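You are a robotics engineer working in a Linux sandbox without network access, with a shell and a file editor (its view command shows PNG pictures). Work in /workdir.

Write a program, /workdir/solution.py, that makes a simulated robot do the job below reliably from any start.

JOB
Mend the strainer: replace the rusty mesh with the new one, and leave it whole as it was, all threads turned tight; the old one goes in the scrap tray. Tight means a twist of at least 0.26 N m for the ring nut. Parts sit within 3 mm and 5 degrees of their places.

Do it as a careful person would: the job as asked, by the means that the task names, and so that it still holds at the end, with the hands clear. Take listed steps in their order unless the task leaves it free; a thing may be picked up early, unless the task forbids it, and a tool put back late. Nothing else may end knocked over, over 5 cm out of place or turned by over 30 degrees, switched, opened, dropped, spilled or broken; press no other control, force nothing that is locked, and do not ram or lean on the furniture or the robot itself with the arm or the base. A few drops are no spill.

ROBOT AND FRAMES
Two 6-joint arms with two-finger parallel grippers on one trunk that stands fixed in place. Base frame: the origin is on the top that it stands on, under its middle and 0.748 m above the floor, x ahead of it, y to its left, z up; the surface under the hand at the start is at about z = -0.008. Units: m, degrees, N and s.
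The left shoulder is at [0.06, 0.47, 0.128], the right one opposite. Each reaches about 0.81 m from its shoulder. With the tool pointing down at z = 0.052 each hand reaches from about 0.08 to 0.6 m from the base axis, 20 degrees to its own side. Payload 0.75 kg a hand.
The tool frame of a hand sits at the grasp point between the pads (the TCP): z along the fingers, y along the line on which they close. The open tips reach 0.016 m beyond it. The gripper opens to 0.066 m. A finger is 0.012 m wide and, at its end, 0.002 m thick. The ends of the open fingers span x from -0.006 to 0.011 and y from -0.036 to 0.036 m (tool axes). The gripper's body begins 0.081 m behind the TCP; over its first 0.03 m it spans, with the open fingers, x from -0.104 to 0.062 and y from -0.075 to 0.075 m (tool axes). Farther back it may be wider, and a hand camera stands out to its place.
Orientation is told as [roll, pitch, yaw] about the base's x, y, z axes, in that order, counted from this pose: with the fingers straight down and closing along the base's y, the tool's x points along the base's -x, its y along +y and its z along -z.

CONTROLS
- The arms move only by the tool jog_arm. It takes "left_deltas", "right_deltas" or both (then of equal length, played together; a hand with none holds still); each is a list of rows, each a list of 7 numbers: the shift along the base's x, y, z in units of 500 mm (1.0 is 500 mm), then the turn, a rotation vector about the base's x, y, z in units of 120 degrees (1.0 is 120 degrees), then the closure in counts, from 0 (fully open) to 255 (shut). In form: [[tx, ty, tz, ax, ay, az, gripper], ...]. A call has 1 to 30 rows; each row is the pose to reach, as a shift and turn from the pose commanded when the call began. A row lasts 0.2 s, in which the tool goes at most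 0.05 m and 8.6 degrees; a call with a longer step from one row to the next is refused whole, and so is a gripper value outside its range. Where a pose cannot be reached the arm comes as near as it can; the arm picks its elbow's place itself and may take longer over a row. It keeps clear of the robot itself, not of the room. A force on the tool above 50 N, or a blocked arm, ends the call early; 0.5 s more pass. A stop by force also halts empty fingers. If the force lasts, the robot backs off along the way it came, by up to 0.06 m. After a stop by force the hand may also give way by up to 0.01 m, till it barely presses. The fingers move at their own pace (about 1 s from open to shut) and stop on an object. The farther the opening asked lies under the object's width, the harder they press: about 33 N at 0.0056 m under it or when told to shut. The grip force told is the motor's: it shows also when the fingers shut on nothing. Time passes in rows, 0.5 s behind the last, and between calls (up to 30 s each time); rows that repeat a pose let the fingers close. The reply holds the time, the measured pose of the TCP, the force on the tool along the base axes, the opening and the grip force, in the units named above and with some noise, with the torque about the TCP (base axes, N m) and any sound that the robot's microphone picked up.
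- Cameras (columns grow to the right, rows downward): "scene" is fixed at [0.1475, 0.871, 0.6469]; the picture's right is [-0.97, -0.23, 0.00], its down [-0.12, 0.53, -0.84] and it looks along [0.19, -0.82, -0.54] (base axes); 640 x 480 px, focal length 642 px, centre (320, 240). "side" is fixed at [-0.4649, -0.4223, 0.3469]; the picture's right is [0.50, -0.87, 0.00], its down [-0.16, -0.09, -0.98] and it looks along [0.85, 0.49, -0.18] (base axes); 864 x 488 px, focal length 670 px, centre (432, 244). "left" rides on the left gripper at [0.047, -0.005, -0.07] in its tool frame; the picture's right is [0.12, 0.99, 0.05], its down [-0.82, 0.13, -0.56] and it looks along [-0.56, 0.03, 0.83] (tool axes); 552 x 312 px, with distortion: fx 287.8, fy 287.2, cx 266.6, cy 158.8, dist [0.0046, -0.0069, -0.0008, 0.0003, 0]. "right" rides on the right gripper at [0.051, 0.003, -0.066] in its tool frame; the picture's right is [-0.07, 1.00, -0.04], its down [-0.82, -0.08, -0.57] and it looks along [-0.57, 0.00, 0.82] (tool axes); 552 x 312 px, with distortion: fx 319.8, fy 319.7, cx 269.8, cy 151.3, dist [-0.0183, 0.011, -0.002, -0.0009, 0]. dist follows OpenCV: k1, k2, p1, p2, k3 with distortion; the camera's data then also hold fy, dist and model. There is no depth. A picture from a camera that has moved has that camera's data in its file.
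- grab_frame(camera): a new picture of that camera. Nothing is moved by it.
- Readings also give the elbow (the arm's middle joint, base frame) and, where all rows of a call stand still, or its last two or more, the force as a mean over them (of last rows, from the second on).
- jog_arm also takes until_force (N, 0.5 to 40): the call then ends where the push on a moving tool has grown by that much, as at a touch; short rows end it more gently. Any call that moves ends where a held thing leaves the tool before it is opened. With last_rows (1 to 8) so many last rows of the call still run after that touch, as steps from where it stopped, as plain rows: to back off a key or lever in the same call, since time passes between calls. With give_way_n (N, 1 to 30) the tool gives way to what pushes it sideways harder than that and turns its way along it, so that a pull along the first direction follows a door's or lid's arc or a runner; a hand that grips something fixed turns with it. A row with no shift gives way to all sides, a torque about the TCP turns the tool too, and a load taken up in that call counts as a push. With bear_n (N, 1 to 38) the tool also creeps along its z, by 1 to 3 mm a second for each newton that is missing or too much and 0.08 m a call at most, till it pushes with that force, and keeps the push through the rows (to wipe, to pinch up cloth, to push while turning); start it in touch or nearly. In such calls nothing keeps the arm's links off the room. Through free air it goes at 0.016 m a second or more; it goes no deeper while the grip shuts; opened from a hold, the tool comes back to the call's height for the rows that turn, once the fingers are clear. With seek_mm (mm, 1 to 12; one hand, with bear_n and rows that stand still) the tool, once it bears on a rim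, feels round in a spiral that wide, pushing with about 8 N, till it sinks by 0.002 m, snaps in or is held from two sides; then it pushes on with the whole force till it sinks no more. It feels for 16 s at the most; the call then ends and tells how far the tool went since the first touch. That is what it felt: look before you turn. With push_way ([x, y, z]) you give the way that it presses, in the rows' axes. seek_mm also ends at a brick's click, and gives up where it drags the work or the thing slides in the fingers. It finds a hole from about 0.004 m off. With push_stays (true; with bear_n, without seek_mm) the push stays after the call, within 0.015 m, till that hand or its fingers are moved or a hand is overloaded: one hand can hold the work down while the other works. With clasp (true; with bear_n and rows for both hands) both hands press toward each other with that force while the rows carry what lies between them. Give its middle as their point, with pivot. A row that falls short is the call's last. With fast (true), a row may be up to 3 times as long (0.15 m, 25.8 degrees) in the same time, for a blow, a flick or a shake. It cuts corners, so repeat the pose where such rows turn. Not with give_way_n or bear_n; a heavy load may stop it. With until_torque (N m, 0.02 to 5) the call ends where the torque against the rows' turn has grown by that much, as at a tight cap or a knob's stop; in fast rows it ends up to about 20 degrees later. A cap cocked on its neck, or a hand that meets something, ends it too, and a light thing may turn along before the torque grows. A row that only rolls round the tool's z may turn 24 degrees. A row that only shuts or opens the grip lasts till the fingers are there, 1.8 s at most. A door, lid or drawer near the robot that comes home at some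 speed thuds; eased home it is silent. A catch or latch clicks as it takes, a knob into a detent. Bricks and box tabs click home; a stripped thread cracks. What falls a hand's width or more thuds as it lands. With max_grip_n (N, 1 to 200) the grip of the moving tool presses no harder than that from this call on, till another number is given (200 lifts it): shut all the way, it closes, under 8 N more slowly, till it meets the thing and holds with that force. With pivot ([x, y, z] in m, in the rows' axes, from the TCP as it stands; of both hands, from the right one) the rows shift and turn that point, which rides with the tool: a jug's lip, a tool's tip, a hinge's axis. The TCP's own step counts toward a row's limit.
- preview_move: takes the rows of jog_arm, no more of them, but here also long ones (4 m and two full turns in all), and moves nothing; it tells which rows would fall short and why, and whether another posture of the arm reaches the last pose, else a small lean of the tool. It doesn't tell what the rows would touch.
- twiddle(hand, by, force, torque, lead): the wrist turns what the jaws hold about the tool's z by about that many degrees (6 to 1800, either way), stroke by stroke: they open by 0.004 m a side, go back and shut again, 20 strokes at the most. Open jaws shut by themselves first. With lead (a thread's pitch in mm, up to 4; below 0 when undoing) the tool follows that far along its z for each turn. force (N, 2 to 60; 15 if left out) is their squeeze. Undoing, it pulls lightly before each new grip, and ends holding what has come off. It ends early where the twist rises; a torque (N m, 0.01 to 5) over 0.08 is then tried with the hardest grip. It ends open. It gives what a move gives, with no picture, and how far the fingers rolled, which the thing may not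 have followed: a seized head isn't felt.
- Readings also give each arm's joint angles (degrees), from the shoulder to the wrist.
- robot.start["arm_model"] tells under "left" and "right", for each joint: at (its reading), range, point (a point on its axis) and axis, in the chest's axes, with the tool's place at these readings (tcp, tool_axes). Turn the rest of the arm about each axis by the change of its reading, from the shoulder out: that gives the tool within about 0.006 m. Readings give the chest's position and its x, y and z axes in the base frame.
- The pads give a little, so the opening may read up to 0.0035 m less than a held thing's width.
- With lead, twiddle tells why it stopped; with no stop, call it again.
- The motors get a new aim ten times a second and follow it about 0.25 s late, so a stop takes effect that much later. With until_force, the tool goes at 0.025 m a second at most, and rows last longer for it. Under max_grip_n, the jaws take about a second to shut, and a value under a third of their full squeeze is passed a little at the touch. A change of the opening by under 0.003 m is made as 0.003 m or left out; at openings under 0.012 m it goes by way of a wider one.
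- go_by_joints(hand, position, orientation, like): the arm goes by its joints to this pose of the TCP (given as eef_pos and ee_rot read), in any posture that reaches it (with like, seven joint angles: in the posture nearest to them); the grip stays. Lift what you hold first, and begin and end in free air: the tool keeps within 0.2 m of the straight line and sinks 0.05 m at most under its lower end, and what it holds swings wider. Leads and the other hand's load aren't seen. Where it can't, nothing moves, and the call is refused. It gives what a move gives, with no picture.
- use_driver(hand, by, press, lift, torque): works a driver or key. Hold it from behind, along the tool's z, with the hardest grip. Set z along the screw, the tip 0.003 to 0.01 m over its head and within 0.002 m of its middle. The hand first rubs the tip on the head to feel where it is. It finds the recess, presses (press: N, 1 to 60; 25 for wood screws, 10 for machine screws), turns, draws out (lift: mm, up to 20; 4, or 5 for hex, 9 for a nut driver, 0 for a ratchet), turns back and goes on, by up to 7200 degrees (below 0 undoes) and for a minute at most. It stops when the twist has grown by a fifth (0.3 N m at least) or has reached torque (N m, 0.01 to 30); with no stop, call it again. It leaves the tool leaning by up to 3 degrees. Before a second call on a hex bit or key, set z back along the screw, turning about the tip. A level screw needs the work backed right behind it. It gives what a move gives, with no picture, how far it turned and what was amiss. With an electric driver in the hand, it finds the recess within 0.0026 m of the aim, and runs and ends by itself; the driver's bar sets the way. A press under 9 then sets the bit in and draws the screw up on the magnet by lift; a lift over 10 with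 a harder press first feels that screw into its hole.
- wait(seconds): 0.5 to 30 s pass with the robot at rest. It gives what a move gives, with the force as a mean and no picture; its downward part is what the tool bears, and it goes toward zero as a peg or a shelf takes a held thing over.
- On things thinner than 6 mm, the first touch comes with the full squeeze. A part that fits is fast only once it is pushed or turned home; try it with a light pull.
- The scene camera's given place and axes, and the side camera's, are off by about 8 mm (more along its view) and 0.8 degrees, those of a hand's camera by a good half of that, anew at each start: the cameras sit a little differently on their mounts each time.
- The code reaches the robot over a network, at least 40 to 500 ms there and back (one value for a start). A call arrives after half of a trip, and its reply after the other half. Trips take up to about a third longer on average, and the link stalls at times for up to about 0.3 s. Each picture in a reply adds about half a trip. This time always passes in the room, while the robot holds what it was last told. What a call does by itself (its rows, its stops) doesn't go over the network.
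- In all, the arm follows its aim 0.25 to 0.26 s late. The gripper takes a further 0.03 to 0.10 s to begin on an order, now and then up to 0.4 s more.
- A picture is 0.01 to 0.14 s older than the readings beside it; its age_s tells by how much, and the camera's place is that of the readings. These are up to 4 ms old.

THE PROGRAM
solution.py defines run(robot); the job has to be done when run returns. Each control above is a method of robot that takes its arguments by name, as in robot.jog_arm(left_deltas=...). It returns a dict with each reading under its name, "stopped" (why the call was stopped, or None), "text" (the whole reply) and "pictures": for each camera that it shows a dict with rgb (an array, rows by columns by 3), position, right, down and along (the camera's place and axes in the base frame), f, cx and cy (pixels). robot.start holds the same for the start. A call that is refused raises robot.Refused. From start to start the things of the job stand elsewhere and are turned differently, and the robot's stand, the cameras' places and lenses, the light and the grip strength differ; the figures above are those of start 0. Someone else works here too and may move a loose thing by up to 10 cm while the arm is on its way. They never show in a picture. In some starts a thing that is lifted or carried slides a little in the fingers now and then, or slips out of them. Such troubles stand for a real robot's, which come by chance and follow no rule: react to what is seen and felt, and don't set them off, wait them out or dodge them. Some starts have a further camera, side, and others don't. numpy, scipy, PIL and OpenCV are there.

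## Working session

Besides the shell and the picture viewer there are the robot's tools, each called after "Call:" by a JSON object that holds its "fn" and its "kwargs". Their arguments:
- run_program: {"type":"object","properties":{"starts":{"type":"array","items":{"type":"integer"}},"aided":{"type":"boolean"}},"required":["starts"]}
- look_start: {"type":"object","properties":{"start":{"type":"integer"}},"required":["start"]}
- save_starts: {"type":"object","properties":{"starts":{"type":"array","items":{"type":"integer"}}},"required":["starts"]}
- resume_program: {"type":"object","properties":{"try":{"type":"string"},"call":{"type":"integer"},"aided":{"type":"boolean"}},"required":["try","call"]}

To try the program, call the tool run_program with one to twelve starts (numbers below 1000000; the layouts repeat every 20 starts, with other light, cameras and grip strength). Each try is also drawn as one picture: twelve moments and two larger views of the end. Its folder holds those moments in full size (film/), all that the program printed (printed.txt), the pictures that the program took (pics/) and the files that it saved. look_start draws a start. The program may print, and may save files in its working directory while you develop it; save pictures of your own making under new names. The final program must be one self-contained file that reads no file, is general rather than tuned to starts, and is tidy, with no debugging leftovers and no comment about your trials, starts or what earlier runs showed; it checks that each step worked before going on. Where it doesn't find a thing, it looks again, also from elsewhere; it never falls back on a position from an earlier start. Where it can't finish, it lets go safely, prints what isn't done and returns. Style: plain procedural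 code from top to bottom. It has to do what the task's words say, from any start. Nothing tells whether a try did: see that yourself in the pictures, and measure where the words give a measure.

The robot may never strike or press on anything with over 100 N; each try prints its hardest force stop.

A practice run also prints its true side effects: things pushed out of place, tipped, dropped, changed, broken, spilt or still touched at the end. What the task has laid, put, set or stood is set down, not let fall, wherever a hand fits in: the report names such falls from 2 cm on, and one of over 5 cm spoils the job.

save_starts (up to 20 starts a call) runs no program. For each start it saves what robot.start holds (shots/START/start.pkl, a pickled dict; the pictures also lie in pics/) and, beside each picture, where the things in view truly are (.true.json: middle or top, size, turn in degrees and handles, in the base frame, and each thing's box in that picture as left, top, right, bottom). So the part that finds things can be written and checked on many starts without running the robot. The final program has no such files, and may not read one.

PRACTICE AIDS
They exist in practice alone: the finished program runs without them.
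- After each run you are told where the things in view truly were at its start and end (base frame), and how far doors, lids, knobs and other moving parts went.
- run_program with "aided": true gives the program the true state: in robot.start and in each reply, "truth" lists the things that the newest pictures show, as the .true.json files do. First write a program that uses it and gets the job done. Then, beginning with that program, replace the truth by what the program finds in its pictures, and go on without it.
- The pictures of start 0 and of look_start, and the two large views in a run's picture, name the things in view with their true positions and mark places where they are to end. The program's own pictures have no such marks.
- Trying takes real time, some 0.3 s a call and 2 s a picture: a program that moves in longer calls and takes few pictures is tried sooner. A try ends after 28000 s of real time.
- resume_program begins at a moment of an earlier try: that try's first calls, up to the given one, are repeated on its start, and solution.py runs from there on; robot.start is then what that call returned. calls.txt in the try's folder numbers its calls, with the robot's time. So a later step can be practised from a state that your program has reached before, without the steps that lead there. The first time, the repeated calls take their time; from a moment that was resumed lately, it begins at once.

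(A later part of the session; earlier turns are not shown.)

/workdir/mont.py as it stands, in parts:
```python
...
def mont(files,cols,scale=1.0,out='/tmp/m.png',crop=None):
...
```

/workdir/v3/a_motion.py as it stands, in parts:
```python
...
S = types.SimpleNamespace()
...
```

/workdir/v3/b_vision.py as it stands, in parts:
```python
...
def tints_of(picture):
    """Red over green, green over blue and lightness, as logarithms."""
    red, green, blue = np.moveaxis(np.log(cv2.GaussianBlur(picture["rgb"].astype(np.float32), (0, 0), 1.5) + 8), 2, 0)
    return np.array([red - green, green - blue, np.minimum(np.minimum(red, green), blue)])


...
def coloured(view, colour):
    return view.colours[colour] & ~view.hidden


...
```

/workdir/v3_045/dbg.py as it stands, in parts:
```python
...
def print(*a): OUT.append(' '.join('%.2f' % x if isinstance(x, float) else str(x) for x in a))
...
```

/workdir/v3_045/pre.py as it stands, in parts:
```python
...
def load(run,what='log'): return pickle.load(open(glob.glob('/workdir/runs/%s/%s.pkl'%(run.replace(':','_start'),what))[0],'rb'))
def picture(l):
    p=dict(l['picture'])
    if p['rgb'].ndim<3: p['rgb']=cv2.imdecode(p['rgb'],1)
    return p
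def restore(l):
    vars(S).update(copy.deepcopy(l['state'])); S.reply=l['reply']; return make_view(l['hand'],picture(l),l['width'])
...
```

```bash
cd /workdir && cat v3/b_vision.py v3/c_shapes.py v3/dbg.py v3/pre.py; cat see.py tr.py rs.py
```

```text
# ---------------------------------------------------------------- cameras

def camera_axes(picture):
    return Rotation.from_matrix(np.array([picture["right"], picture["down"], picture["along"]]).T).as_matrix()


def project(picture, points):
    """Pixels of points given in the camera's axes."""
    depth = np.maximum(points[..., 2], 1e-3)
    x, y = points[..., 0] / depth, points[..., 1] / depth
    k1, k2, p1, p2, k3 = picture.get("dist", np.zeros(5))
    r2 = np.minimum(x * x + y * y, 2.5)
    scale = 1 + k1 * r2 + k2 * r2 ** 2 + k3 * r2 ** 3
    x, y = (x * scale + 2 * p1 * x * y + p2 * (r2 + 2 * x * x), y * scale + p1 * (r2 + 2 * y * y) + 2 * p2 * x * y)
    return np.stack([picture["f"] * x + picture["cx"] - 0.5, picture.get("fy", picture["f"]) * y + picture["cy"] - 0.5], -1)


def profiles(image, pixels, normals, reach):
    """Slope of the image along a short line through each pixel."""
    offsets = np.arange(-reach - 1, reach + 1.01, 0.5)
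    spots = (pixels[:, None] + offsets[None, :, None] * normals[:, None]).astype(np.float32)
    values = cv2.remap(image, spots[..., 0], spots[..., 1], cv2.INTER_LINEAR, borderMode=cv2.BORDER_REPLICATE)
    return offsets[2:-2], (values[:, 4:] - values[:, :-4]) / 2


def peaks(offsets, slopes):
    index, rows = np.clip(slopes.argmax(1), 1, len(offsets) - 2), np.arange(len(slopes))
    a, b, c = slopes[rows, index - 1], slopes[rows, index], slopes[rows, index + 1]
    fine = np.clip(0.5 * (a - c) / np.minimum(a - 2 * b + c, -1e-6), -1, 1)
    return offsets[index] + 0.5 * fine, np.where((b >= a) & (b >= c), b, 0)


# Three edges of a finger in the tool's axes, and the part of each that the camera sees.
FINGER_EDGES = np.array([[[-17.96, 4.61, -30], [-0.83, -0.12, 17]],
                         [[-2, 0.01, 15.14], [8, 0.15, 15.44]],
                         [[7.93, 0.94, 17], [17.42, 21.69, -30]]])
FINGER_SPANS = [np.linspace(0, 0.93, 20), np.linspace(0.25, 0.75, 6), np.linspace(0.05, 0.8, 20)]
FINGER_OUTLINE = np.array([[-27, 7, -55], [-2, -0.3, 16.5], [8.6, -0.3, 16.5], [8.6, 1.5, 16.5],
                           [21, 29, -46], [21, 90, -46], [-27, 90, -55]])


def calibrate(hand, picture):
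    """Find how the hand's camera truly sits from the fingers in its picture."""
    p, R = read_pose(hand)
    spot, axes = R.T @ (np.array(picture["position"]) * 1000 - p), R.T @ camera_axes(picture)
    S.told_mount[hand] = spot, axes
    points, tangents = [], []
    for side in (-1, 1):
        for edge, span in zip(FINGER_EDGES, FINGER_SPANS):
            a, b = (edge + [0, opening(hand) / 2, 0]) * [1, side, 1]
            points.append(a + span[:, None] * (b - a))
            tangents.append(np.tile(side * (b - a) / norm(b - a), (len(span), 1)))
    points, tangents = np.vstack(points), np.vstack(tangents)
    image = np.log(cv2.GaussianBlur(picture["rgb"].astype(np.float32).mean(2), (0, 0), 0.7) + 40)

    def seen(x, where):
        return project(picture, (where - spot - x[:3]) @ (turn(x[3:]) @ axes))

    x, spread = np.zeros(6), np.array([4, 4, 4, 0.3, 0.3, 0.3])
    for reach in (30, 25, 18, 12, 8, 4, 3, 2, 2):
        pixels = seen(x, points)
        along = seen(x, points + 0.1 * tangents) - pixels
        normals = along[:, ::-1] * [1, -1] / np.linalg.norm(along, axis=1)[:, None]
        offset, strength = peaks(*profiles(image, pixels, normals, reach))
        good = (strength > 0.08) & (pixels > 4).all(1) & (pixels < np.array(image.shape[::-1]) - 5).all(1)
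        found = pixels + offset[:, None] * normals
        x = least_squares(lambda y: np.r_[((seen(y, points) - found) * normals).sum(1)[good] / max(0.5, reach / 5), y / spread],
                          x, loss="soft_l1").x
    S.mount[hand] = spot + x[:3], turn(x[3:]) @ axes


def tints_of(picture):
    """Red over green, green over blue and lightness, as logarithms."""
    red, green, blue = np.moveaxis(np.log(cv2.GaussianBlur(picture["rgb"].astype(np.float32), (0, 0), 1.5) + 8), 2, 0)
    return np.array([red - green, green - blue, np.minimum(np.minimum(red, green), blue)])


def white_of(picture):
    """The tint of the lightest part of a picture that is not overexposed, which is the white table."""
    tints = tints_of(picture)[:, cv2.dilate(picture["rgb"].max(2), np.ones((5, 5))) < 250]
    return np.median(tints[:, tints[2] >= np.percentile(tints[2], 92)], axis=1)[:, None, None]


COLOURS = {
    "red": lambda warm, yellow, light: (warm > 0.3) & (yellow < 0.45 * warm),
    "rust": lambda warm, yellow, light: (warm > 0.03) & (warm + yellow > 0.15),
    "blue": lambda warm, yellow, light: yellow < -0.1,
    "white": lambda warm, yellow, light: (np.hypot(warm, yellow) < 0.13) & (light > -1.1),
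    "dark": lambda warm, yellow, light: light < -0.55,
    "yellow": lambda warm, yellow, light: (yellow > 0.15) & (np.abs(warm - 0.04) < 0.12 + 0.1 * yellow),
    "board": lambda warm, yellow, light: np.hypot(warm + 0.24, yellow - 0.12) < 0.15,
}


def coloured(view, colour):
    return view.colours[colour] & ~view.hidden


def edge_maps(image):
    """How much of an edge each pixel is, for eight directions of the edge's normal."""
    gx, gy = [cv2.Sobel(image, cv2.CV_32F, *order, scale=1 / 8) for order in ((1, 0), (0, 1))]
    slopes = np.array([np.linalg.norm(gx * np.cos(a) + gy * np.sin(a), axis=2) for a in np.arange(8) * np.pi / 8], np.float32)
    merit = slopes / (slopes + 8)
    return np.array([cv2.GaussianBlur(layer, (0, 0), 1.0) for layer in merit - np.roll(merit, 4, axis=0)])


def lookup(image, pixels, along=None):
    """Values at these pixels, 0 outside the picture; edge maps also need the way that each edge runs."""
    height, width = image.shape[-2:]
    u, v = np.round(pixels[..., 0]).astype(int), np.round(pixels[..., 1]).astype(int)
    index = np.clip(v, 0, height - 1), np.clip(u, 0, width - 1)
    if along is not None:
        index = np.round(np.arctan2(along[:, 0], -along[:, 1]) * 8 / np.pi).astype(int) % 8, *index
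    return image[index] * ((u >= 0) & (u < width) & (v >= 0) & (v < height))


def make_view(hand, picture, width):
    """A hand camera's picture with the camera's place and axes, and where the fingers hide the scene."""
    told_spot, told_axes = S.told_mount[hand]
    spot, axes = S.mount[hand]
    R = camera_axes(picture) @ told_axes.T
    p = np.array(picture["position"]) * 1000 - R @ told_spot
    tool = as_true(hand, p, R)
    fingers = np.zeros(picture["rgb"].shape[:2], np.uint8)
    plain = {key: value for key, value in picture.items() if key != "dist"}
    for side in (-1, 1):
        corners = (FINGER_OUTLINE + [0, width / 2, 0]) * [1, side, 1]
        cv2.fillPoly(fingers, [np.round(project(plain, (corners - spot) @ axes)).astype(np.int32)], 1)
    hidden = cv2.dilate(fingers, np.ones((7, 7)), borderType=cv2.BORDER_CONSTANT, borderValue=1) > 0
    image = np.log(cv2.GaussianBlur(picture["rgb"].astype(np.float32), (0, 0), 0.8) + 50) * 150
    tints = tints_of(picture) - S.white[hand]
    return types.SimpleNamespace(
        hand=hand, picture=picture, tcp=p, tool=tool, eye=p + tool @ spot, axes=tool @ axes, hidden=hidden,
        image=image, edges=edge_maps(image), colours={name: test(*tints) for name, test in COLOURS.items()})


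def look(hand):
    return make_view(hand, S.robot.grab_frame(camera=hand)["pictures"][hand], opening(hand))


def pixels_of(view, points):
    return project(view.picture, (np.asarray(points, float) - view.eye) @ view.axes)


def rays_of(view, pixels):
    picture = view.picture
    matrix = np.array([[picture["f"], 0, picture["cx"]], [0, picture.get("fy", picture["f"]), picture["cy"]], [0, 0, 1.0]])
    flat = cv2.undistortPoints(np.asarray(pixels, float).reshape(-1, 1, 2) + 0.5, matrix,
                               np.array(picture.get("dist", np.zeros(5)), float)).reshape(-1, 2)
    return np.c_[flat, np.ones(len(flat))] @ view.axes.T


def spots_at(view, pixels, height):
    """Where the rays through these pixels meet a level plane."""
    rays = rays_of(view, pixels)
    return view.eye + rays * ((height - view.eye[2]) / np.minimum(rays[:, 2], -1e-3))[:, None]


# ---------------------------------------------------------------- edge models

def rim(radius, z, count=48):
    angles = np.arange(count) * 2 * np.pi / count
    return (np.c_[radius * np.cos(angles), radius * np.sin(angles), np.full(count, z)],
            np.c_[-np.sin(angles), np.cos(angles), np.zeros(count)])


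def segment(a, b, count):
    a, b = np.array(a, float), np.array(b, float)
    return np.linspace(a, b, count + 2)[1:-1], np.tile((b - a) / norm(b - a), (count, 1))


def flanks(radius, z0, z1, eye, count=8):
    """The two outline edges of an upright cylinder."""
    distance = norm(eye[:2])
    if distance < radius * 1.02:
        return []
    angles = np.arctan2(eye[1], eye[0]) + np.array([-1, 1]) * np.arccos(radius / distance)
    return [segment([x, y, z0], [x, y, z1], count) for x, y in zip(radius * np.cos(angles), radius * np.sin(angles))]


def covered(points, eye, solids, margin=0.15):
    """Which points lie behind one of these upright cylinders (radius, bottom, top)."""
    result, way = np.zeros(len(points), bool), eye - points
    way[:, 2] += 1e-9
    for radius, z0, z1 in solids:
        a, b = (z0 + margin - points[:, 2]) / way[:, 2], (z1 - margin - points[:, 2]) / way[:, 2]
        low, high = np.maximum(np.minimum(a, b), 0), np.minimum(np.maximum(a, b), 1)
        nearest = np.clip(-(points[:, :2] * way[:, :2]).sum(1) / (way[:, :2] ** 2).sum(1), low, high)
        result |= (low < high) & (np.linalg.norm(points[:, :2] + nearest[:, None] * way[:, :2], axis=1) < radius - margin)
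    return result


def join(curves):
    return np.vstack([points for points, _ in curves]), np.vstack([tangents for _, tangents in curves])


def head_edges(eye):
    """Foot plate, body and pipe ends of the head; its x runs along the pipes."""
    curves = [rim(26.8, 5.3, 40), *flanks(26.8, 5.3, 40, eye, 4)]
    for side in (-1, 1):
        curves += [segment([-45.5, side * 40, 5.3], [45.5, side * 40, 5.3], 20),
                   segment([side * 54.6, -31, 5.3], [side * 54.6, 31, 5.3], 16)]
    corner, tangents = rim(9.1, 5.3, 16)
    slanted = (np.abs(corner[:, :2]) > 0.1).all(1)
    curves.append((corner[slanted] + np.sign(corner[slanted]) * [45.5, 30.9, 0], tangents[slanted]))
    centre, lay, stand = np.array([0, 0, 24.7]), [1, 2, 0], [2, 0, 1]
    pipe_eye = (eye - centre)[lay]
    corners = np.radians(60 * np.arange(7))
    corners = np.c_[17 * np.cos(corners), 17 * np.sin(corners), np.zeros(7)]
    pipes = []
    for side in (-1, 1):
        pipes += [*flanks(12.75, side * 28, side * 40.6, pipe_eye, 4), *flanks(10.4, side * 52, side * 66, pipe_eye, 4),
                  rim(10.1, side * 66, 24)]
        for a, b in zip(corners, corners[1:]):
            pipes += [segment(a + side * 40.6 * UP, a + side * 52 * UP, 3),
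                      *[segment(a + side * x * UP, b + side * x * UP, 4) for x in (40.6, 52)]]
    points, tangents = join(curves + [(p[:, stand] + centre, t[:, stand]) for p, t in pipes])
    solids = [(12.75, -40.6, 40.6), (10.1, -66, 66), (14.7, 40.6, 52), (14.7, -52, -40.6)]
    keep = ~covered((points - centre)[:, lay], pipe_eye, solids, 0.05) & ~covered(points, eye, [(26.8, 5.3, 45)])
    return points[keep], tangents[keep]


def edges_of(stack, eye):
    """Visible edges of parts stacked on one axis, given as {name: height of its foot}."""
    curves, solids = [], []
    for name, foot in stack.items():
        shape = SHAPES[name]
        if name == "head":
            curves.append(head_edges(eye))
        curves += [rim(radius, foot + z, count) for radius, z, count in shape["rims"]]
        for radius, z0, z1, count in shape["flanks"]:
            curves += flanks(radius, foot + z0, foot + z1, eye, count)
        solids += [(radius, foot + z0, foot + z1) for radius, z0, z1 in shape["solids"]]
    points, tangents = join(curves)
    keep = ~covered(points, eye, solids)
    keep[0] |= not keep.any()
    return points[keep], tangents[keep]


def outline(view, stack, origin, axes):
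    """A placed stack's edge points, their pixels and the way that each edge runs in the picture."""
    points, tangents = edges_of(stack, (view.eye - origin) @ axes)
    points = points @ axes.T + origin
    pixels = pixels_of(view, points)
    along = pixels_of(view, points + 0.05 * tangents @ axes.T) - pixels
    return points, pixels, along / (np.linalg.norm(along, axis=1)[:, None] + 1e-12)


def sides_of(view, pixels, origin, axes):
    """Weights that average an outline's points over each of its four sides."""
    a, b = pixels_of(view, [origin, origin + axes[:, 2]])
    offsets = pixels - (pixels.min(0) + pixels.max(0)) / 2
    angles = np.degrees(np.arctan2(offsets[:, 1], offsets[:, 0])) - bearing(b - a)
    member = (np.round(angles / 90) % 4)[:, None] == np.arange(4)
    return member / np.maximum(member.sum(0), 1)


def judge(view, stack, origin, axes):
    """A placed stack with scores for how well the picture bears it out, in all and on its weakest side."""
    _, pixels, along = outline(view, stack, origin, axes)
    seen = lookup(~view.hidden, pixels)
    merit = lookup(view.edges, pixels, along) * seen
    return types.SimpleNamespace(origin=origin, axes=axes, seen=seen.mean(), score=merit.sum() / max(seen.sum(), 0.3 * len(seen)),
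                                 weakest=(merit @ sides_of(view, pixels, origin, axes)).min())


def best(fits):
    return max(fits, key=lambda fit: fit.score, default=None)


def clearest(fits):
    return max(fits, key=lambda fit: fit.score + fit.weakest + fit.seen / 5, default=None)


def track(view, stack, origin, axes, spread, pivot=0.0):
    """Fit a stack's edges to the picture, from a guess with this spread (shift and turn, in the stack's axes)."""
    spread, centre = np.array(spread, float), pivot * UP

    def pose(x):
        R = axes @ turn(x[3:])
        return origin + axes @ (centre + x[:3]) - R @ centre, R

    def measure(x, reach):
        p, R = pose(x)
        points, pixels, along = outline(view, stack, p, R)
        keep = lookup(~view.hidden, pixels)
        keep[0] |= not keep.any()
        points, pixels, along = (points[keep] - p) @ R, pixels[keep], along[keep]
        normals = along[:, ::-1] * [1, -1]
        lines = [profiles(view.image, pixels + side * along, normals, reach) for side in (-1.2, 0, 1.2)]
        moved = [pixels_of(view, points @ R.T + p) for p, R in map(pose, x + np.eye(6) / 100)]
        return lines[0][0], np.linalg.norm(sum(slopes for _, slopes in lines) / 3, axis=2), ((moved - pixels) * normals).sum(2).T * 100

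    offsets, slopes, J = measure(np.zeros(6), 45)
    merit = slopes / (slopes + 12)
    merit -= cv2.blur(merit, (25, 1))
    random, trials, rows = np.random.default_rng(0), np.zeros((1, 6)), np.arange(len(J))
    for count, blur, scale in ((6000, 5, 1), (3000, 3.6, 0.4), (2000, 2.4, 0.16), (1500, 1.6, 0.064)):
        soft = cv2.GaussianBlur(merit, (0, 1), sigmaX=blur, sigmaY=0.01)
        trials = trials[random.integers(len(trials), size=count)] + random.normal(size=(count, 6)) * spread * scale
        index = np.clip(np.round((trials @ J.T - offsets[0]) * 2).astype(int), 0, len(offsets) - 1)
        score = soft[rows, index].mean(1) - 0.001 * ((trials / spread) ** 2).sum(1)
        trials = trials[np.argsort(-score)[:count // 100]]
    x = trials[0]
    for reach in (3, 2.5, 2, 1.5):
        offsets, slopes, J = measure(x, reach)
        offset, strength = peaks(offsets, slopes)
        step, scale = np.zeros(6), reach / 4
        for _ in range(4):
            miss = J @ step - offset
            weight = (strength > 4) * strength / (strength + 8) / (scale ** 2 + miss ** 2) / 2
            step -= np.linalg.solve(J.T @ (J * weight[:, None]) + np.diag(spread ** -2), J.T @ (weight * miss) + (x + step) / spread ** 2)
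        x = x + step
    return judge(view, stack, *pose(x))


def scan(view, stack, origin, axes, reach, plane=np.eye(3)[:, :2]):
    """Score the places of a stack on a plane round a guess; gives (score, origin, axes) for each tile of it."""
    edges, results = view.edges * ~view.hidden, []
    tile = float(np.clip(norm(origin - view.eye) / 6, 20, 45))
    count = int(np.ceil(reach / tile - 0.5))
    for shift in tile * (np.argwhere(np.ones((2 * count + 1,) * 2)) - count):
        p = origin + plane @ shift
        distance = (p - view.eye) @ view.axes[:, 2]
        if norm(shift) > reach + tile / 2 or not 40 < distance < 520 or norm((p - view.eye) @ view.axes[:, :2] * [1, 1.5]) > 1.5 * distance:
            continue
        points, pixels, along = outline(view, stack, p, axes)
        side = int(np.clip(tile * view.picture["f"] / distance / 1.5, 4, 40))
        steps = (np.argwhere(np.ones((side, side))) + 0.5) / side - 0.5
        J = np.array([pixels_of(view, points + way * tile / 2) - pixels_of(view, points - way * tile / 2) for way in plane.T])
        sides = lookup(edges, pixels + np.tensordot(steps, J, 1), along) @ sides_of(view, pixels, p, axes)
        score = sides.mean(1) + sides.min(1)
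        results.append((float(score.max()), p + tile * plane @ steps[score.argmax()], axes))
    return results

# Each part as rims (radius, height, points), flanks (radius, from, to, points) and opaque cylinders, from its foot up.
SHAPES = {
    "head": dict(rims=[], flanks=[], solids=[(22.5, 40, 56)]),
    "neck": dict(rims=[(20.1, 56.2, 48), (22.9, 56.4, 48), (26.8, 41.2, 40)], flanks=[], solids=[]),
    "post": dict(rims=[(6.7, 60.4, 24)], flanks=[], solids=[(8.2, 46, 58.5)]),
    "mesh": dict(rims=[(12.5, 54.5, 36), (8.6, 54, 28), (12.5, 0.4, 36), (8.6, 1, 28)], flanks=[(12.5, 0, 55, 12)], solids=[(12.4, 1, 54)]),
    "plug": dict(rims=[(14.3, 10.8, 48), (6.5, 22.8, 16)], flanks=[], solids=[(14.3, 8, 10.8), (6.5, 10.8, 22.8)]),
    "bowl": dict(rims=[(9.1, 83.7, 36), (5.1, 94.2, 20), (3.7, 95.7, 20)], flanks=[(5.2, 85, 94, 5)],
                 solids=[(9.1, 79.6, 83.7), (5, 83.7, 94.2), (17, 10, 76)]),
    "ring": dict(rims=[(28.4, 19.2, 72), (20.6, 19.2, 48), (28.4, 0.3, 48)], flanks=[], solids=[(28.4, 0.3, 19.2)]),
    "knob": dict(rims=[(24.1, 12.1, 48), (21.6, 16.2, 48), (24.1, -0.5, 48)], flanks=[(24.1, 0, 12, 4)],
                 solids=[(24.1, -0.5, 12.1), (21.6, 12.1, 16.2)]),
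}
SEATS = {"head": 0, "neck": 0, "post": 0, "mesh": 46, "plug": 93, "bowl": 50, "ring": 46.8, "knob": 134}

# What shows on the head as it is built up.
BARE, MESHED, PLUGGED, WHOLE = range(4)
STAGES = [("neck", "post"), ("neck", "mesh"), ("neck", "mesh", "plug"), ("ring", "bowl", "knob")]


def set_stage(stage):
    S.stage, S.stack = stage, {name: SEATS[name] for name in ("head", *STAGES[stage])}


def part(shape, stage, colour, patch, radius, height, hold, width, gape, draw, gates, push, stack=None, carried=None):
    """stage: what it makes of the head; patch: circles (radius, height) on which its colour shows; hold: height of the grip;
    width, gape: openings that hold it and pass it; draw: lift that frees it from the head;
    gates: tight places on its way down (height over its seat before and behind, sideways play);
    push: force that takes it home; stack, carried: what belongs to it when it stands and when it hangs."""
    stack, carried = stack or {shape: 0}, carried or {shape: 0}
    return types.SimpleNamespace(**locals())


PARTS = {
    "bowl": part("bowl", WHOLE, "red", [(17, 100)], 29, 100, 43, 38, WIDE, 83, [(60, 48, 2.5), (18, 4, 1.5)], 14,
                 {"bowl": 0, "ring": 0, "knob": 84}, {"bowl": 0, "ring": -3, "knob": 84}),
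    "plug": part("plug", PLUGGED, "blue", [(9, 7), (9, 13)], 15, 23, 33, 13.6, 40, 30, [(14, 7.5, 1)], 24),
    "old mesh": part("mesh", MESHED, "rust", [(8, 16), (8, 33)], 13, 55, 40, 23.4, 48, 30, [(19, 6, 1)], 8),
    "new mesh": part("mesh", MESHED, "white", [(8, 25), (10.6, 54)], 13, 55, 40, 23.4, 48, 30, [(19, 6, 1)], 8),
}


import pickle, copy, sys, zlib, base64, traceback
np.set_printoptions(suppress=True, precision=1, linewidth=200)
LOG, MOVES, STEPS, TRUTH, CALLS = [], [], [], {}, [0]
def _who():
    f, o = sys._getframe(2), []
    while f and f.f_code.co_name not in ('attempt', 'run'):
        if not f.f_code.co_name.startswith(('_', '<')): o.append(f.f_code.co_name)
        f = f.f_back
    return '/'.join(o[::-1])
def _state(): return copy.deepcopy({k: x for k, x in vars(S).items() if k not in ('robot', 'reply')})
def _reply(): return {k: x for k, x in S.reply.items() if k not in ('pictures', 'truth', 'arm_model')}
def _truth(r):
    for t in r.get('truth') or []: TRUTH[t['name']] = dict(t, t=r.get('t'))
def look(hand):
    r = S.robot.grab_frame(camera=hand); _truth(r)
    v = make_view(hand, r['pictures'][hand], opening(hand))
    pic = dict(v.picture); pic['rgb'] = cv2.imencode('.jpg', pic['rgb'], [cv2.IMWRITE_JPEG_QUALITY, 97, cv2.IMWRITE_JPEG_SAMPLING_FACTOR, cv2.IMWRITE_JPEG_SAMPLING_FACTOR_444])[1]
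    LOG.append(dict(hand=hand, picture=pic, width=opening(hand), truth=r.get('truth'), reply=_reply(), tag=_who(), state=_state(), fits=[], move=len(MOVES)))
    v.log = LOG[-1]
    return v
_track = track
def track(view, stack, origin, axes, spread, pivot=0.0):
    f = _track(view, stack, origin, axes, spread, pivot)
    if hasattr(view, 'log'): view.log['fits'].append(dict(by=_who().split('/')[-1], stack=dict(stack), guess=origin, origin=f.origin, axes=f.axes, score=f.score, seen=f.seen, eye=view.eye, cam=view.axes))
    return f
_play = play
def play(hand, poses):
    q0, l0, a0 = read_joints(hand), lead(hand), S.aim[hand][0]
    try: _play(hand, poses)
    finally:
        MOVES.append(dict(hand=hand, q0=q0, l0=l0, q1=read_joints(hand), l1=lead(hand), n=len(poses), t=S.reply['t'], F=S.reply[hand + '_contact_force'], T=S.reply[hand + '_ft_torque'], tw=twist(hand), by=_who(), w=opening(hand), heard=S.reply.get('heard'), stopped=S.reply['stopped'], p=place(hand), R=tool_axes(hand), head=S.head.get(hand), aim=S.aim[hand][0], foot=held_pose(hand)[0] if S.held[hand] else None))
        if S.reply['stopped'] or S.reply.get('heard'): print('   !!', S.reply['t'], hand, _who(), S.reply['stopped'], S.reply.get('heard'))
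_attempt = attempt
def attempt(step, *arguments):
    STEPS.append(dict(state=_state(), reply=_reply(), look=len(LOG), move=len(MOVES), name=step.__name__, args=arguments))
    if RESUME and len(STEPS) <= RESUME[0]: return
    if len(STEPS) > STOP: raise SystemError('stop')
    print('#%d' % (len(STEPS) - 1), step.__name__, *arguments[:2], 't', S.reply['t'], 'L', len(LOG), 'M', len(MOVES))
    return _attempt(step, *arguments)
_begin = begin
def begin(robot):
    if RESUME: vars(S).update(pickle.loads(zlib.decompress(base64.b64decode(RESUME[1])))); S.robot = robot
    else: _begin(robot)
_run = run
_print = print
OUT = []
def print(*a): OUT.append(' '.join('%.2f' % x if isinstance(x, float) else str(x) for x in a))
def run(robot):
    try: _run(robot)
    except Exception: OUT.append('END ' + (traceback.format_exc()[-500:] if sys.exc_info()[0] is not SystemError else ""))
    finally:
        for n, x in (('log', LOG), ('moves', MOVES), ('steps', STEPS)): pickle.dump(x, open(n + '.pkl', 'wb'))
        open('out.txt', 'w').write('\n'.join(OUT) + '\n')
        _print('\n'.join(o[:300] for o in OUT if o.startswith(('Trouble', 'END', 'Not done'))), 'steps', len(STEPS), 't', S.reply['t'], 'L', len(LOG), 'M', len(MOVES))
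import sys,glob,json,pickle,copy,os
sys.path.insert(0,'/workdir')
for _f in sorted(glob.glob('/workdir/v3/[a-z]_*.py')): exec(compile(open(_f).read(),_f,'exec'))
from mont import mont
np.set_printoptions(suppress=True,linewidth=200,precision=1)
def load(run,what='log'): return pickle.load(open(glob.glob('/workdir/runs/%s/%s.pkl'%(run.replace(':','_start'),what))[0],'rb'))
def picture(l):
    p=dict(l['picture'])
    if p['rgb'].ndim<3: p['rgb']=cv2.imdecode(p['rgb'],1)
    return p
def restore(l):
    vars(S).update(copy.deepcopy(l['state'])); S.reply=l['reply']; return make_view(l['hand'],picture(l),l['width'])
def big(rgb,s): return cv2.resize(rgb,None,fx=s,fy=s,interpolation=cv2.INTER_CUBIC)
def draw(im,uv,col,s,r=1):
    for u in np.reshape(uv,(-1,2)):
        if np.isfinite(u).all() and abs(u).max()<3000: cv2.circle(im,tuple(np.round(((u+.5)*s-.5)*8).astype(int)),int(8*r),col,-1,cv2.LINE_AA,3)
def label(im,t,y=14): cv2.putText(im,str(t),(3,y),0,.45,(255,0,255),1,cv2.LINE_AA); return im
def shown(l,s=1,fits=True):
    v=restore(l); im=big(v.picture['rgb'],s); best={}
    for f in l.get('fits',[]) if fits else []:
        k=tuple(f['stack'])
        if k not in best or f['score']>best[k]['score']: best[k]=f
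    for j,(f,c) in enumerate(zip(best.values(),((0,255,0),(0,255,255),(255,255,0),(255,0,0)))):
        v.eye,v.axes=f['eye'],f['cam']; draw(im,outline(v,f['stack'],f['origin'],f['axes'])[1],c,s,.8); label(im,'%s %.2f'%('+'.join(f['stack']),f['score']),30+14*j)
    return im
"""see.py RUN:START i,j,a-b [scale] [cols] [raw]"""
exec(open('/workdir/v3/pre.py').read())
L=load(sys.argv[1]); idx=[]
for x in sys.argv[2].split(','):
    if '-' in x[1:]: a,b=x.split('-'); idx+=range(int(a),min(int(b)+1,len(L)))
    else: idx.append(int(x)%len(L))
s=float(sys.argv[3]) if len(sys.argv)>3 else 1; cols=int(sys.argv[4]) if len(sys.argv)>4 else 3
if os.path.exists('/tmp/m.png'): os.remove('/tmp/m.png')
mont([label(shown(L[i],s,len(sys.argv)<6),'%d %s %s'%(i,L[i]['hand'][0],L[i]['tag'][-50:])) for i in idx],min(cols,len(idx)))
"""tr.py RUN:START m0 m1 : moves and looks"""
exec(open('/workdir/v3/pre.py').read())
L=load(sys.argv[1]); M=load(sys.argv[1],'moves'); a,b=int(sys.argv[2]),int(sys.argv[3]); names=sys.argv[4].split(',') if len(sys.argv)>4 else []
f1=lambda v:','.join('%.1f'%x for x in v); f0=lambda v:','.join('%.0f'%x for x in v)
last=None
for i in range(a,min(b,len(M)+1)):
    for j,l in enumerate(L):
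        if l['move']==i:
            best={}
            for f in l['fits']:
                k=tuple(f['stack'])
                if k not in best or f['score']>best[k]['score']: best[k]=f
            print('\n  L%d'%j,*['%s %.2f d%s a%s;'%(k[0],f['score'],f1(f['origin']-f['guess']),f1(f['axes'][:2,2]*57)) for k,f in best.items()],*['T:%s %s z%.0f y%.0f t%d'%(t['name'][-4:],f0(np.array(t['centre'][:2])*1000),t['foot_top_z'][0]*1000,t['yaw'],t['tilt']) for t in l['truth'] or [] if any(n in t['name'] for n in names)],end=''); last=None
    if i==len(M): break
    m=M[i]; h=m['head'] if m['head'] is not None else 0; by='/'.join(m['by'].split('/')[-3:])
    if by==last and ('creep' in by): print(' | %s/%.0f'%(f1((m['p'] if m['foot'] is None else m['foot'])-h),m['F'][2]),m['heard'] or '',end='')
    elif by==last and 'turn_ring' in by: print(' | %.0f %.1f F%.0f T%.2f'%(m['q1'][5],(m['p']-h)[2],m['F'][2],m['tw']),m['heard'] or '',end='')
    else: print('\n%d'%i,m['hand'][0],by,f1(m['p']-h),'y%.0f'%yaw_of(m['R']),'F',f0(m['F']),'w%.1f'%m['w'],'' if m['foot'] is None else 'foot '+f1(m['foot']-h),m['heard'] or '',m['stopped'] or '',end='')
    last=by
print()
import sys,glob,re
for d in sorted(glob.glob('/workdir/runs/%s_*'%sys.argv[1])):
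    t=open(d+'/out.txt').read().split('\n'); o=[]; last=None
    for x in t:
        w=x.split()
        if not w: continue
        if w[0]!='tight' and last: o.append(last); last=None
        if w[0]=='tight': last='T%s/%s@%.0f'%(w[1],w[2],float(w[6]))
        elif w[0]=='pinch': o.append('P%d'%(len(w)-1))
        elif w[0]=='grip': o.append('g')
        elif w[0]=='SLID': o.append('SLID '+' '.join(w[1:]))
        elif w[0] in('Trouble:','!!','Not'): o.append('['+' '.join(w)[:90]+']')
        elif w[0][0]=='#': o.append(w[0])
    print(d.split('start')[1],re.sub(r'g (?=g)','g',' '.join(o)))
```

```bash
cd /workdir && ls runs | tail -12; for s in 230 226 234 238; do echo == $s; cut -c1-200 runs/048_start$s/out.txt | grep -v "^  pinch" | tail -32; done
```

```text
047_start214
047_start215
047_start217
047_start219
048_start220
048_start222
048_start226
048_start230
048_start234
048_start236
048_start238
048_start289
== 230
Trouble plan {'heads': {3, 4, 6}, 'n': 0, 'take': {'new mesh': False, 'bowl': False}, 'tray': False, 'drop': {np.str_('old mesh')}}
#0 survey t 0.00 L 0 M 0
skew left 0.31 [70.1 26.4  0.8] [ 0.7  0.7 -0.1]
skew right 0.87 [ 70.8 -24.7  -0.7] [0.6 1.  0.1]
Trouble: the scrap tray is nowhere to be seen.
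skew left -0.13 [69.7 26.8 -1.1] [0.5 0.  0.5]
skew right 0.11 [ 69.3 -24.6  -3.8] [0.1 0.1 0.5]
Trouble: the scrap tray is nowhere to be seen.
skew left -0.05 [70.3 26.   0.3] [ 0.4  0.1 -0.2]
skew right 0.12 [ 69.9 -25.5  -0.8] [0.2 0.1 0.4]
Trouble: the scrap tray is nowhere to be seen.
skew left 0.24 [70.9 27.1 -0.9] [0.4 0.5 0.2]
skew right -0.16 [ 69.2 -24.9  -2.8] [-0.1 -0.2  0.2]
Trouble: the scrap tray is nowhere to be seen.
skew left -0.36 [69.8 27.4 -2.3] [ 0.8 -0.2  0.2]
skew right 0.06 [ 69.5 -24.7  -3.7] [-0.2  0.2  0.2]
Trouble: the scrap tray is nowhere to be seen.
Not done: find the parts.
Not done: open the strainer.
Not done: draw the plug.
Not done: take the old mesh out.
Not done: put the old mesh in the tray.
Not done: fit the new mesh.
Not done: fit the plug.
Not done: press the plug home.
Not done: fit the bowl.
Not done: tighten the ring nut.
#1 clear_hands t 260.60 L 87 M 105
== 226
grip [ 0.7 -1.3  0.3] -3.02
lift bowl 9.90 -3.90 0.37 [0.5 0.3 0.3] 0.27 [ 0.8 -1.5  4.2]
#2 draw_plug t 281.60 L 35 M 165
lift plug 9.00 -2.70 0.35 [ 0.3  0.3 -0.3] 0.35 [0.2 0.2 0.1]
hangs 0.53 0.31
#3 free_old_mesh t 312.10 L 42 M 182
apart -50 0.31 [-13.1   1.   50.8]
apart -25 0.31 [ 0.2  0.6 26.5]
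apart -8 0.34 [-1.8  0.3 11.6]
apart 4 0.34 [ 1.4  2.  -4.7]
apart 13 0.34 [ -0.    1.6 -12.3]
#4 scrap t 352.00 L 51 M 196
Trouble INJ tray [ 6.4 38.5  0. ]
#5 fit_part right new mesh t 380.90 L 55 M 212
Trouble INJ drop new mesh [170.4 -18.7  75.5]
Trouble: injected loss.
SLID new mesh [-3.7 -1.1 -6.3]
SLID new mesh [ 0.6  1.1 12.1]
SLID new mesh [  1.1 -11.4  27.5]
Trouble: a pose is out of reach.
SLID new mesh [ 3.2  5.2 -8.5]
Trouble: a pose is out of reach.
Trouble INJ head [-70.2  24.4   0. ] fit_part/seat
Trouble: a pose is out of reach.
Trouble INJ head [-60.5   4.5   0. ] fit_part/seat
Trouble: a pose is out of reach.
Not done: fit the new mesh.
Not done: fit the plug.
Not done: press the plug home.
Not done: fit the bowl.
Not done: tighten the ring nut.
#6 clear_hands t 485.90 L 72 M 269
== 234
#4 scrap t 330.00 L 51 M 189
Trouble INJ drop old mesh [ 368.7 -112.4  108.2]
Trouble: injected loss.
confirm [333.7 -77.9  10.5] 0.18 0.11 False (array([329.9, -72.9,   6.4]), np.float64(0.2277799231983791), np.float64(0.07850239977240563), np.False_)
confirm [335.3 -73.9   9. ] 0.31 0.21 False (array([329.4, -74.7,   7.6]), np.float64(0.2436963540536386), np.float64(0.13457905054092406), np.False_)
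apart -50 0.36 [-18.   -0.1  53.7]
apart -25 0.36 [ 0.4 -0.6 24.1]
apart -8 0.34 [0.3 0.1 7.9]
apart 4 0.35 [ 0.1 -1.2 -4.5]
apart 13 0.33 [ -0.    0.1 -12.6]
SLID old mesh [ 3.6  0.  -1.8]
#5 fit_part right new mesh t 589.20 L 92 M 319
Trouble INJ new mesh [-29.9  37.7   0. ]
Trouble: the new mesh is not where it was.
Trouble INJ head [-50.8  50.3   0. ] fit_part/seat
Trouble: the strainer is not where it was.
gate new mesh [-0.6 -0.4 48.6] 52
seat new mesh [-0.4 -0.1 48.5]
gauge new mesh 0.42 True 1.50 0.72
#6 fit_part left plug t 670.10 L 110 M 359
Trouble: a pose is out of reach.
Trouble: a pose is out of reach.
Trouble INJ head [17.7 27.4  0. ] fit_part/seat
Trouble: a pose is out of reach.
Trouble INJ head [ -8.9 -28.8   0. ] fit_part/seat
Trouble: a pose is out of reach.
Trouble: a pose is out of reach.
Not done: fit the plug.
Not done: press the plug home.
Not done: fit the bowl.
Not done: tighten the ring nut.
#7 clear_hands t 760.80 L 128 M 397
== 238
apart -50 0.32 [-12.9  -2.6  50.8]
apart -25 0.34 [ 0.6  0.9 24.8]
apart -8 0.34 [0.2 0.9 9. ]
apart 4 0.35 [-1.4  0.3 -2.8]
apart 13 0.35 [  0.3   0.9 -13.2]
#4 scrap t 435.90 L 54 M 197
Trouble INJ tray [-50.7  57.6   0. ]
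Trouble: the old mesh has not been seen in the tray.
#5 fit_part right new mesh t 535.50 L 69 M 241
Trouble INJ new mesh [-22.3  43.7   0. ]
Trouble: the new mesh is not where it was.
gate new mesh [-0.4  0.  49.7] 52
seat new mesh [ 0.3  0.4 48.8]
gauge new mesh 0.40 True 1.69 0.41
#6 fit_part left plug t 634.70 L 84 M 294
Trouble INJ head [22.   7.4  0. ] fit_part/seat
Trouble: the strainer is not where it was.
gate plug [-0.5 -1.  98.9] 100.50
seat plug [-0.3 -2.3 94.5]
gauge plug 0.35 True 0.35 2.52
#7 press_plug t 717.70 L 95 M 335
Trouble INJ head [-58.  -13.8   0. ] press_plug
Trouble: the strainer is not where it was.
Trouble: the strainer is not where it was.
Trouble INJ head [ 12.7 -64.1   0. ] press_plug
Trouble: the strainer is not where it was.
Trouble: the strainer is not where it was.
Trouble: the strainer is not where it was.
Not done: press the plug home.
Not done: fit the bowl.
Not done: tighten the ring nut.
#8 clear_hands t 756.40 L 100 M 350
```

```bash
cd /workdir && python3 see.py 048:230 6-17 0.7 4 raw
```

```text
(no output)
```

View /tmp/m.png

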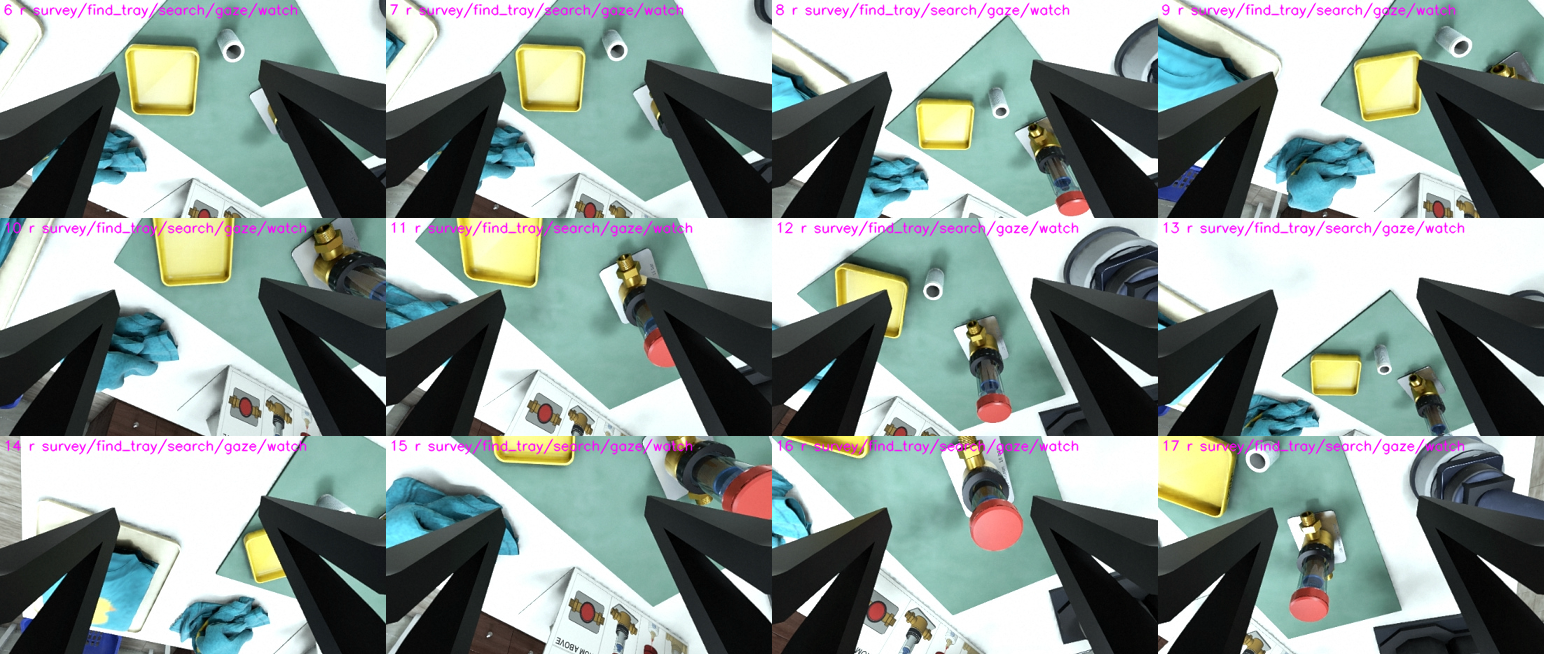

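```bash
cd /workdir && cat > c1.py <<'E'
exec(open('/workdir/v3/pre.py').read())
np.set_printoptions(precision=3)
L=load('048:230'); v=restore(L[6]); print(S.white['right'].ravel(),S.white['left'].ravel())
t=tints_of(v.picture)
for n,(x,y) in dict(tray=(230,120),board=(260,200),table=(100,70),board2=(400,40)).items(): print(n,v.picture['rgb'][y,x],t[:,y,x],t[:,y,x]-S.white['right'].ravel())
ims=[v.picture['rgb']]+[np.repeat(coloured(v,c)[...,None],3,2).astype(np.uint8)*255 for c in ('yellow','board','white')]
import PIL.Image as I
for h in ('left','right'):
    f=sorted(glob.glob('/workdir/runs/048_start230/pics/000*%s.png'%h)); print(f)
    if f: ims.append(np.array(I.open(f[0]).convert('RGB')))
mont(ims,3)
E
python3 c1.py; ls runs/048_start230 runs/048_start230/pics | head -20; ls shots | wc -l
```

```text
[-0.242  0.046  5.059] [-0.011  0.064  5.443]
tray [254 255 205] [-0.002  0.207  5.364] [0.24  0.161 0.306]
board [143 193 181] [-0.274  0.062  5.03 ] [-0.032  0.016 -0.029]
table [255 255 255] [-0.     0.     5.572] [ 0.242 -0.046  0.513]
board2 [139 185 172] [-0.274  0.066  4.988] [-0.032  0.019 -0.071]
['/workdir/runs/048_start230/pics/000_left.png']
['/workdir/runs/048_start230/pics/000_right.png']
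runs/048_start230:
calls.txt
film
film.png
log.pkl
moves.pkl
out.txt
pics
printed.txt
solution.py
steps.pkl

runs/048_start230/pics:
000_left.json
000_left.png
000_right.json
000_right.png
000_scene.json
000_scene.png
000_side.json
60
```

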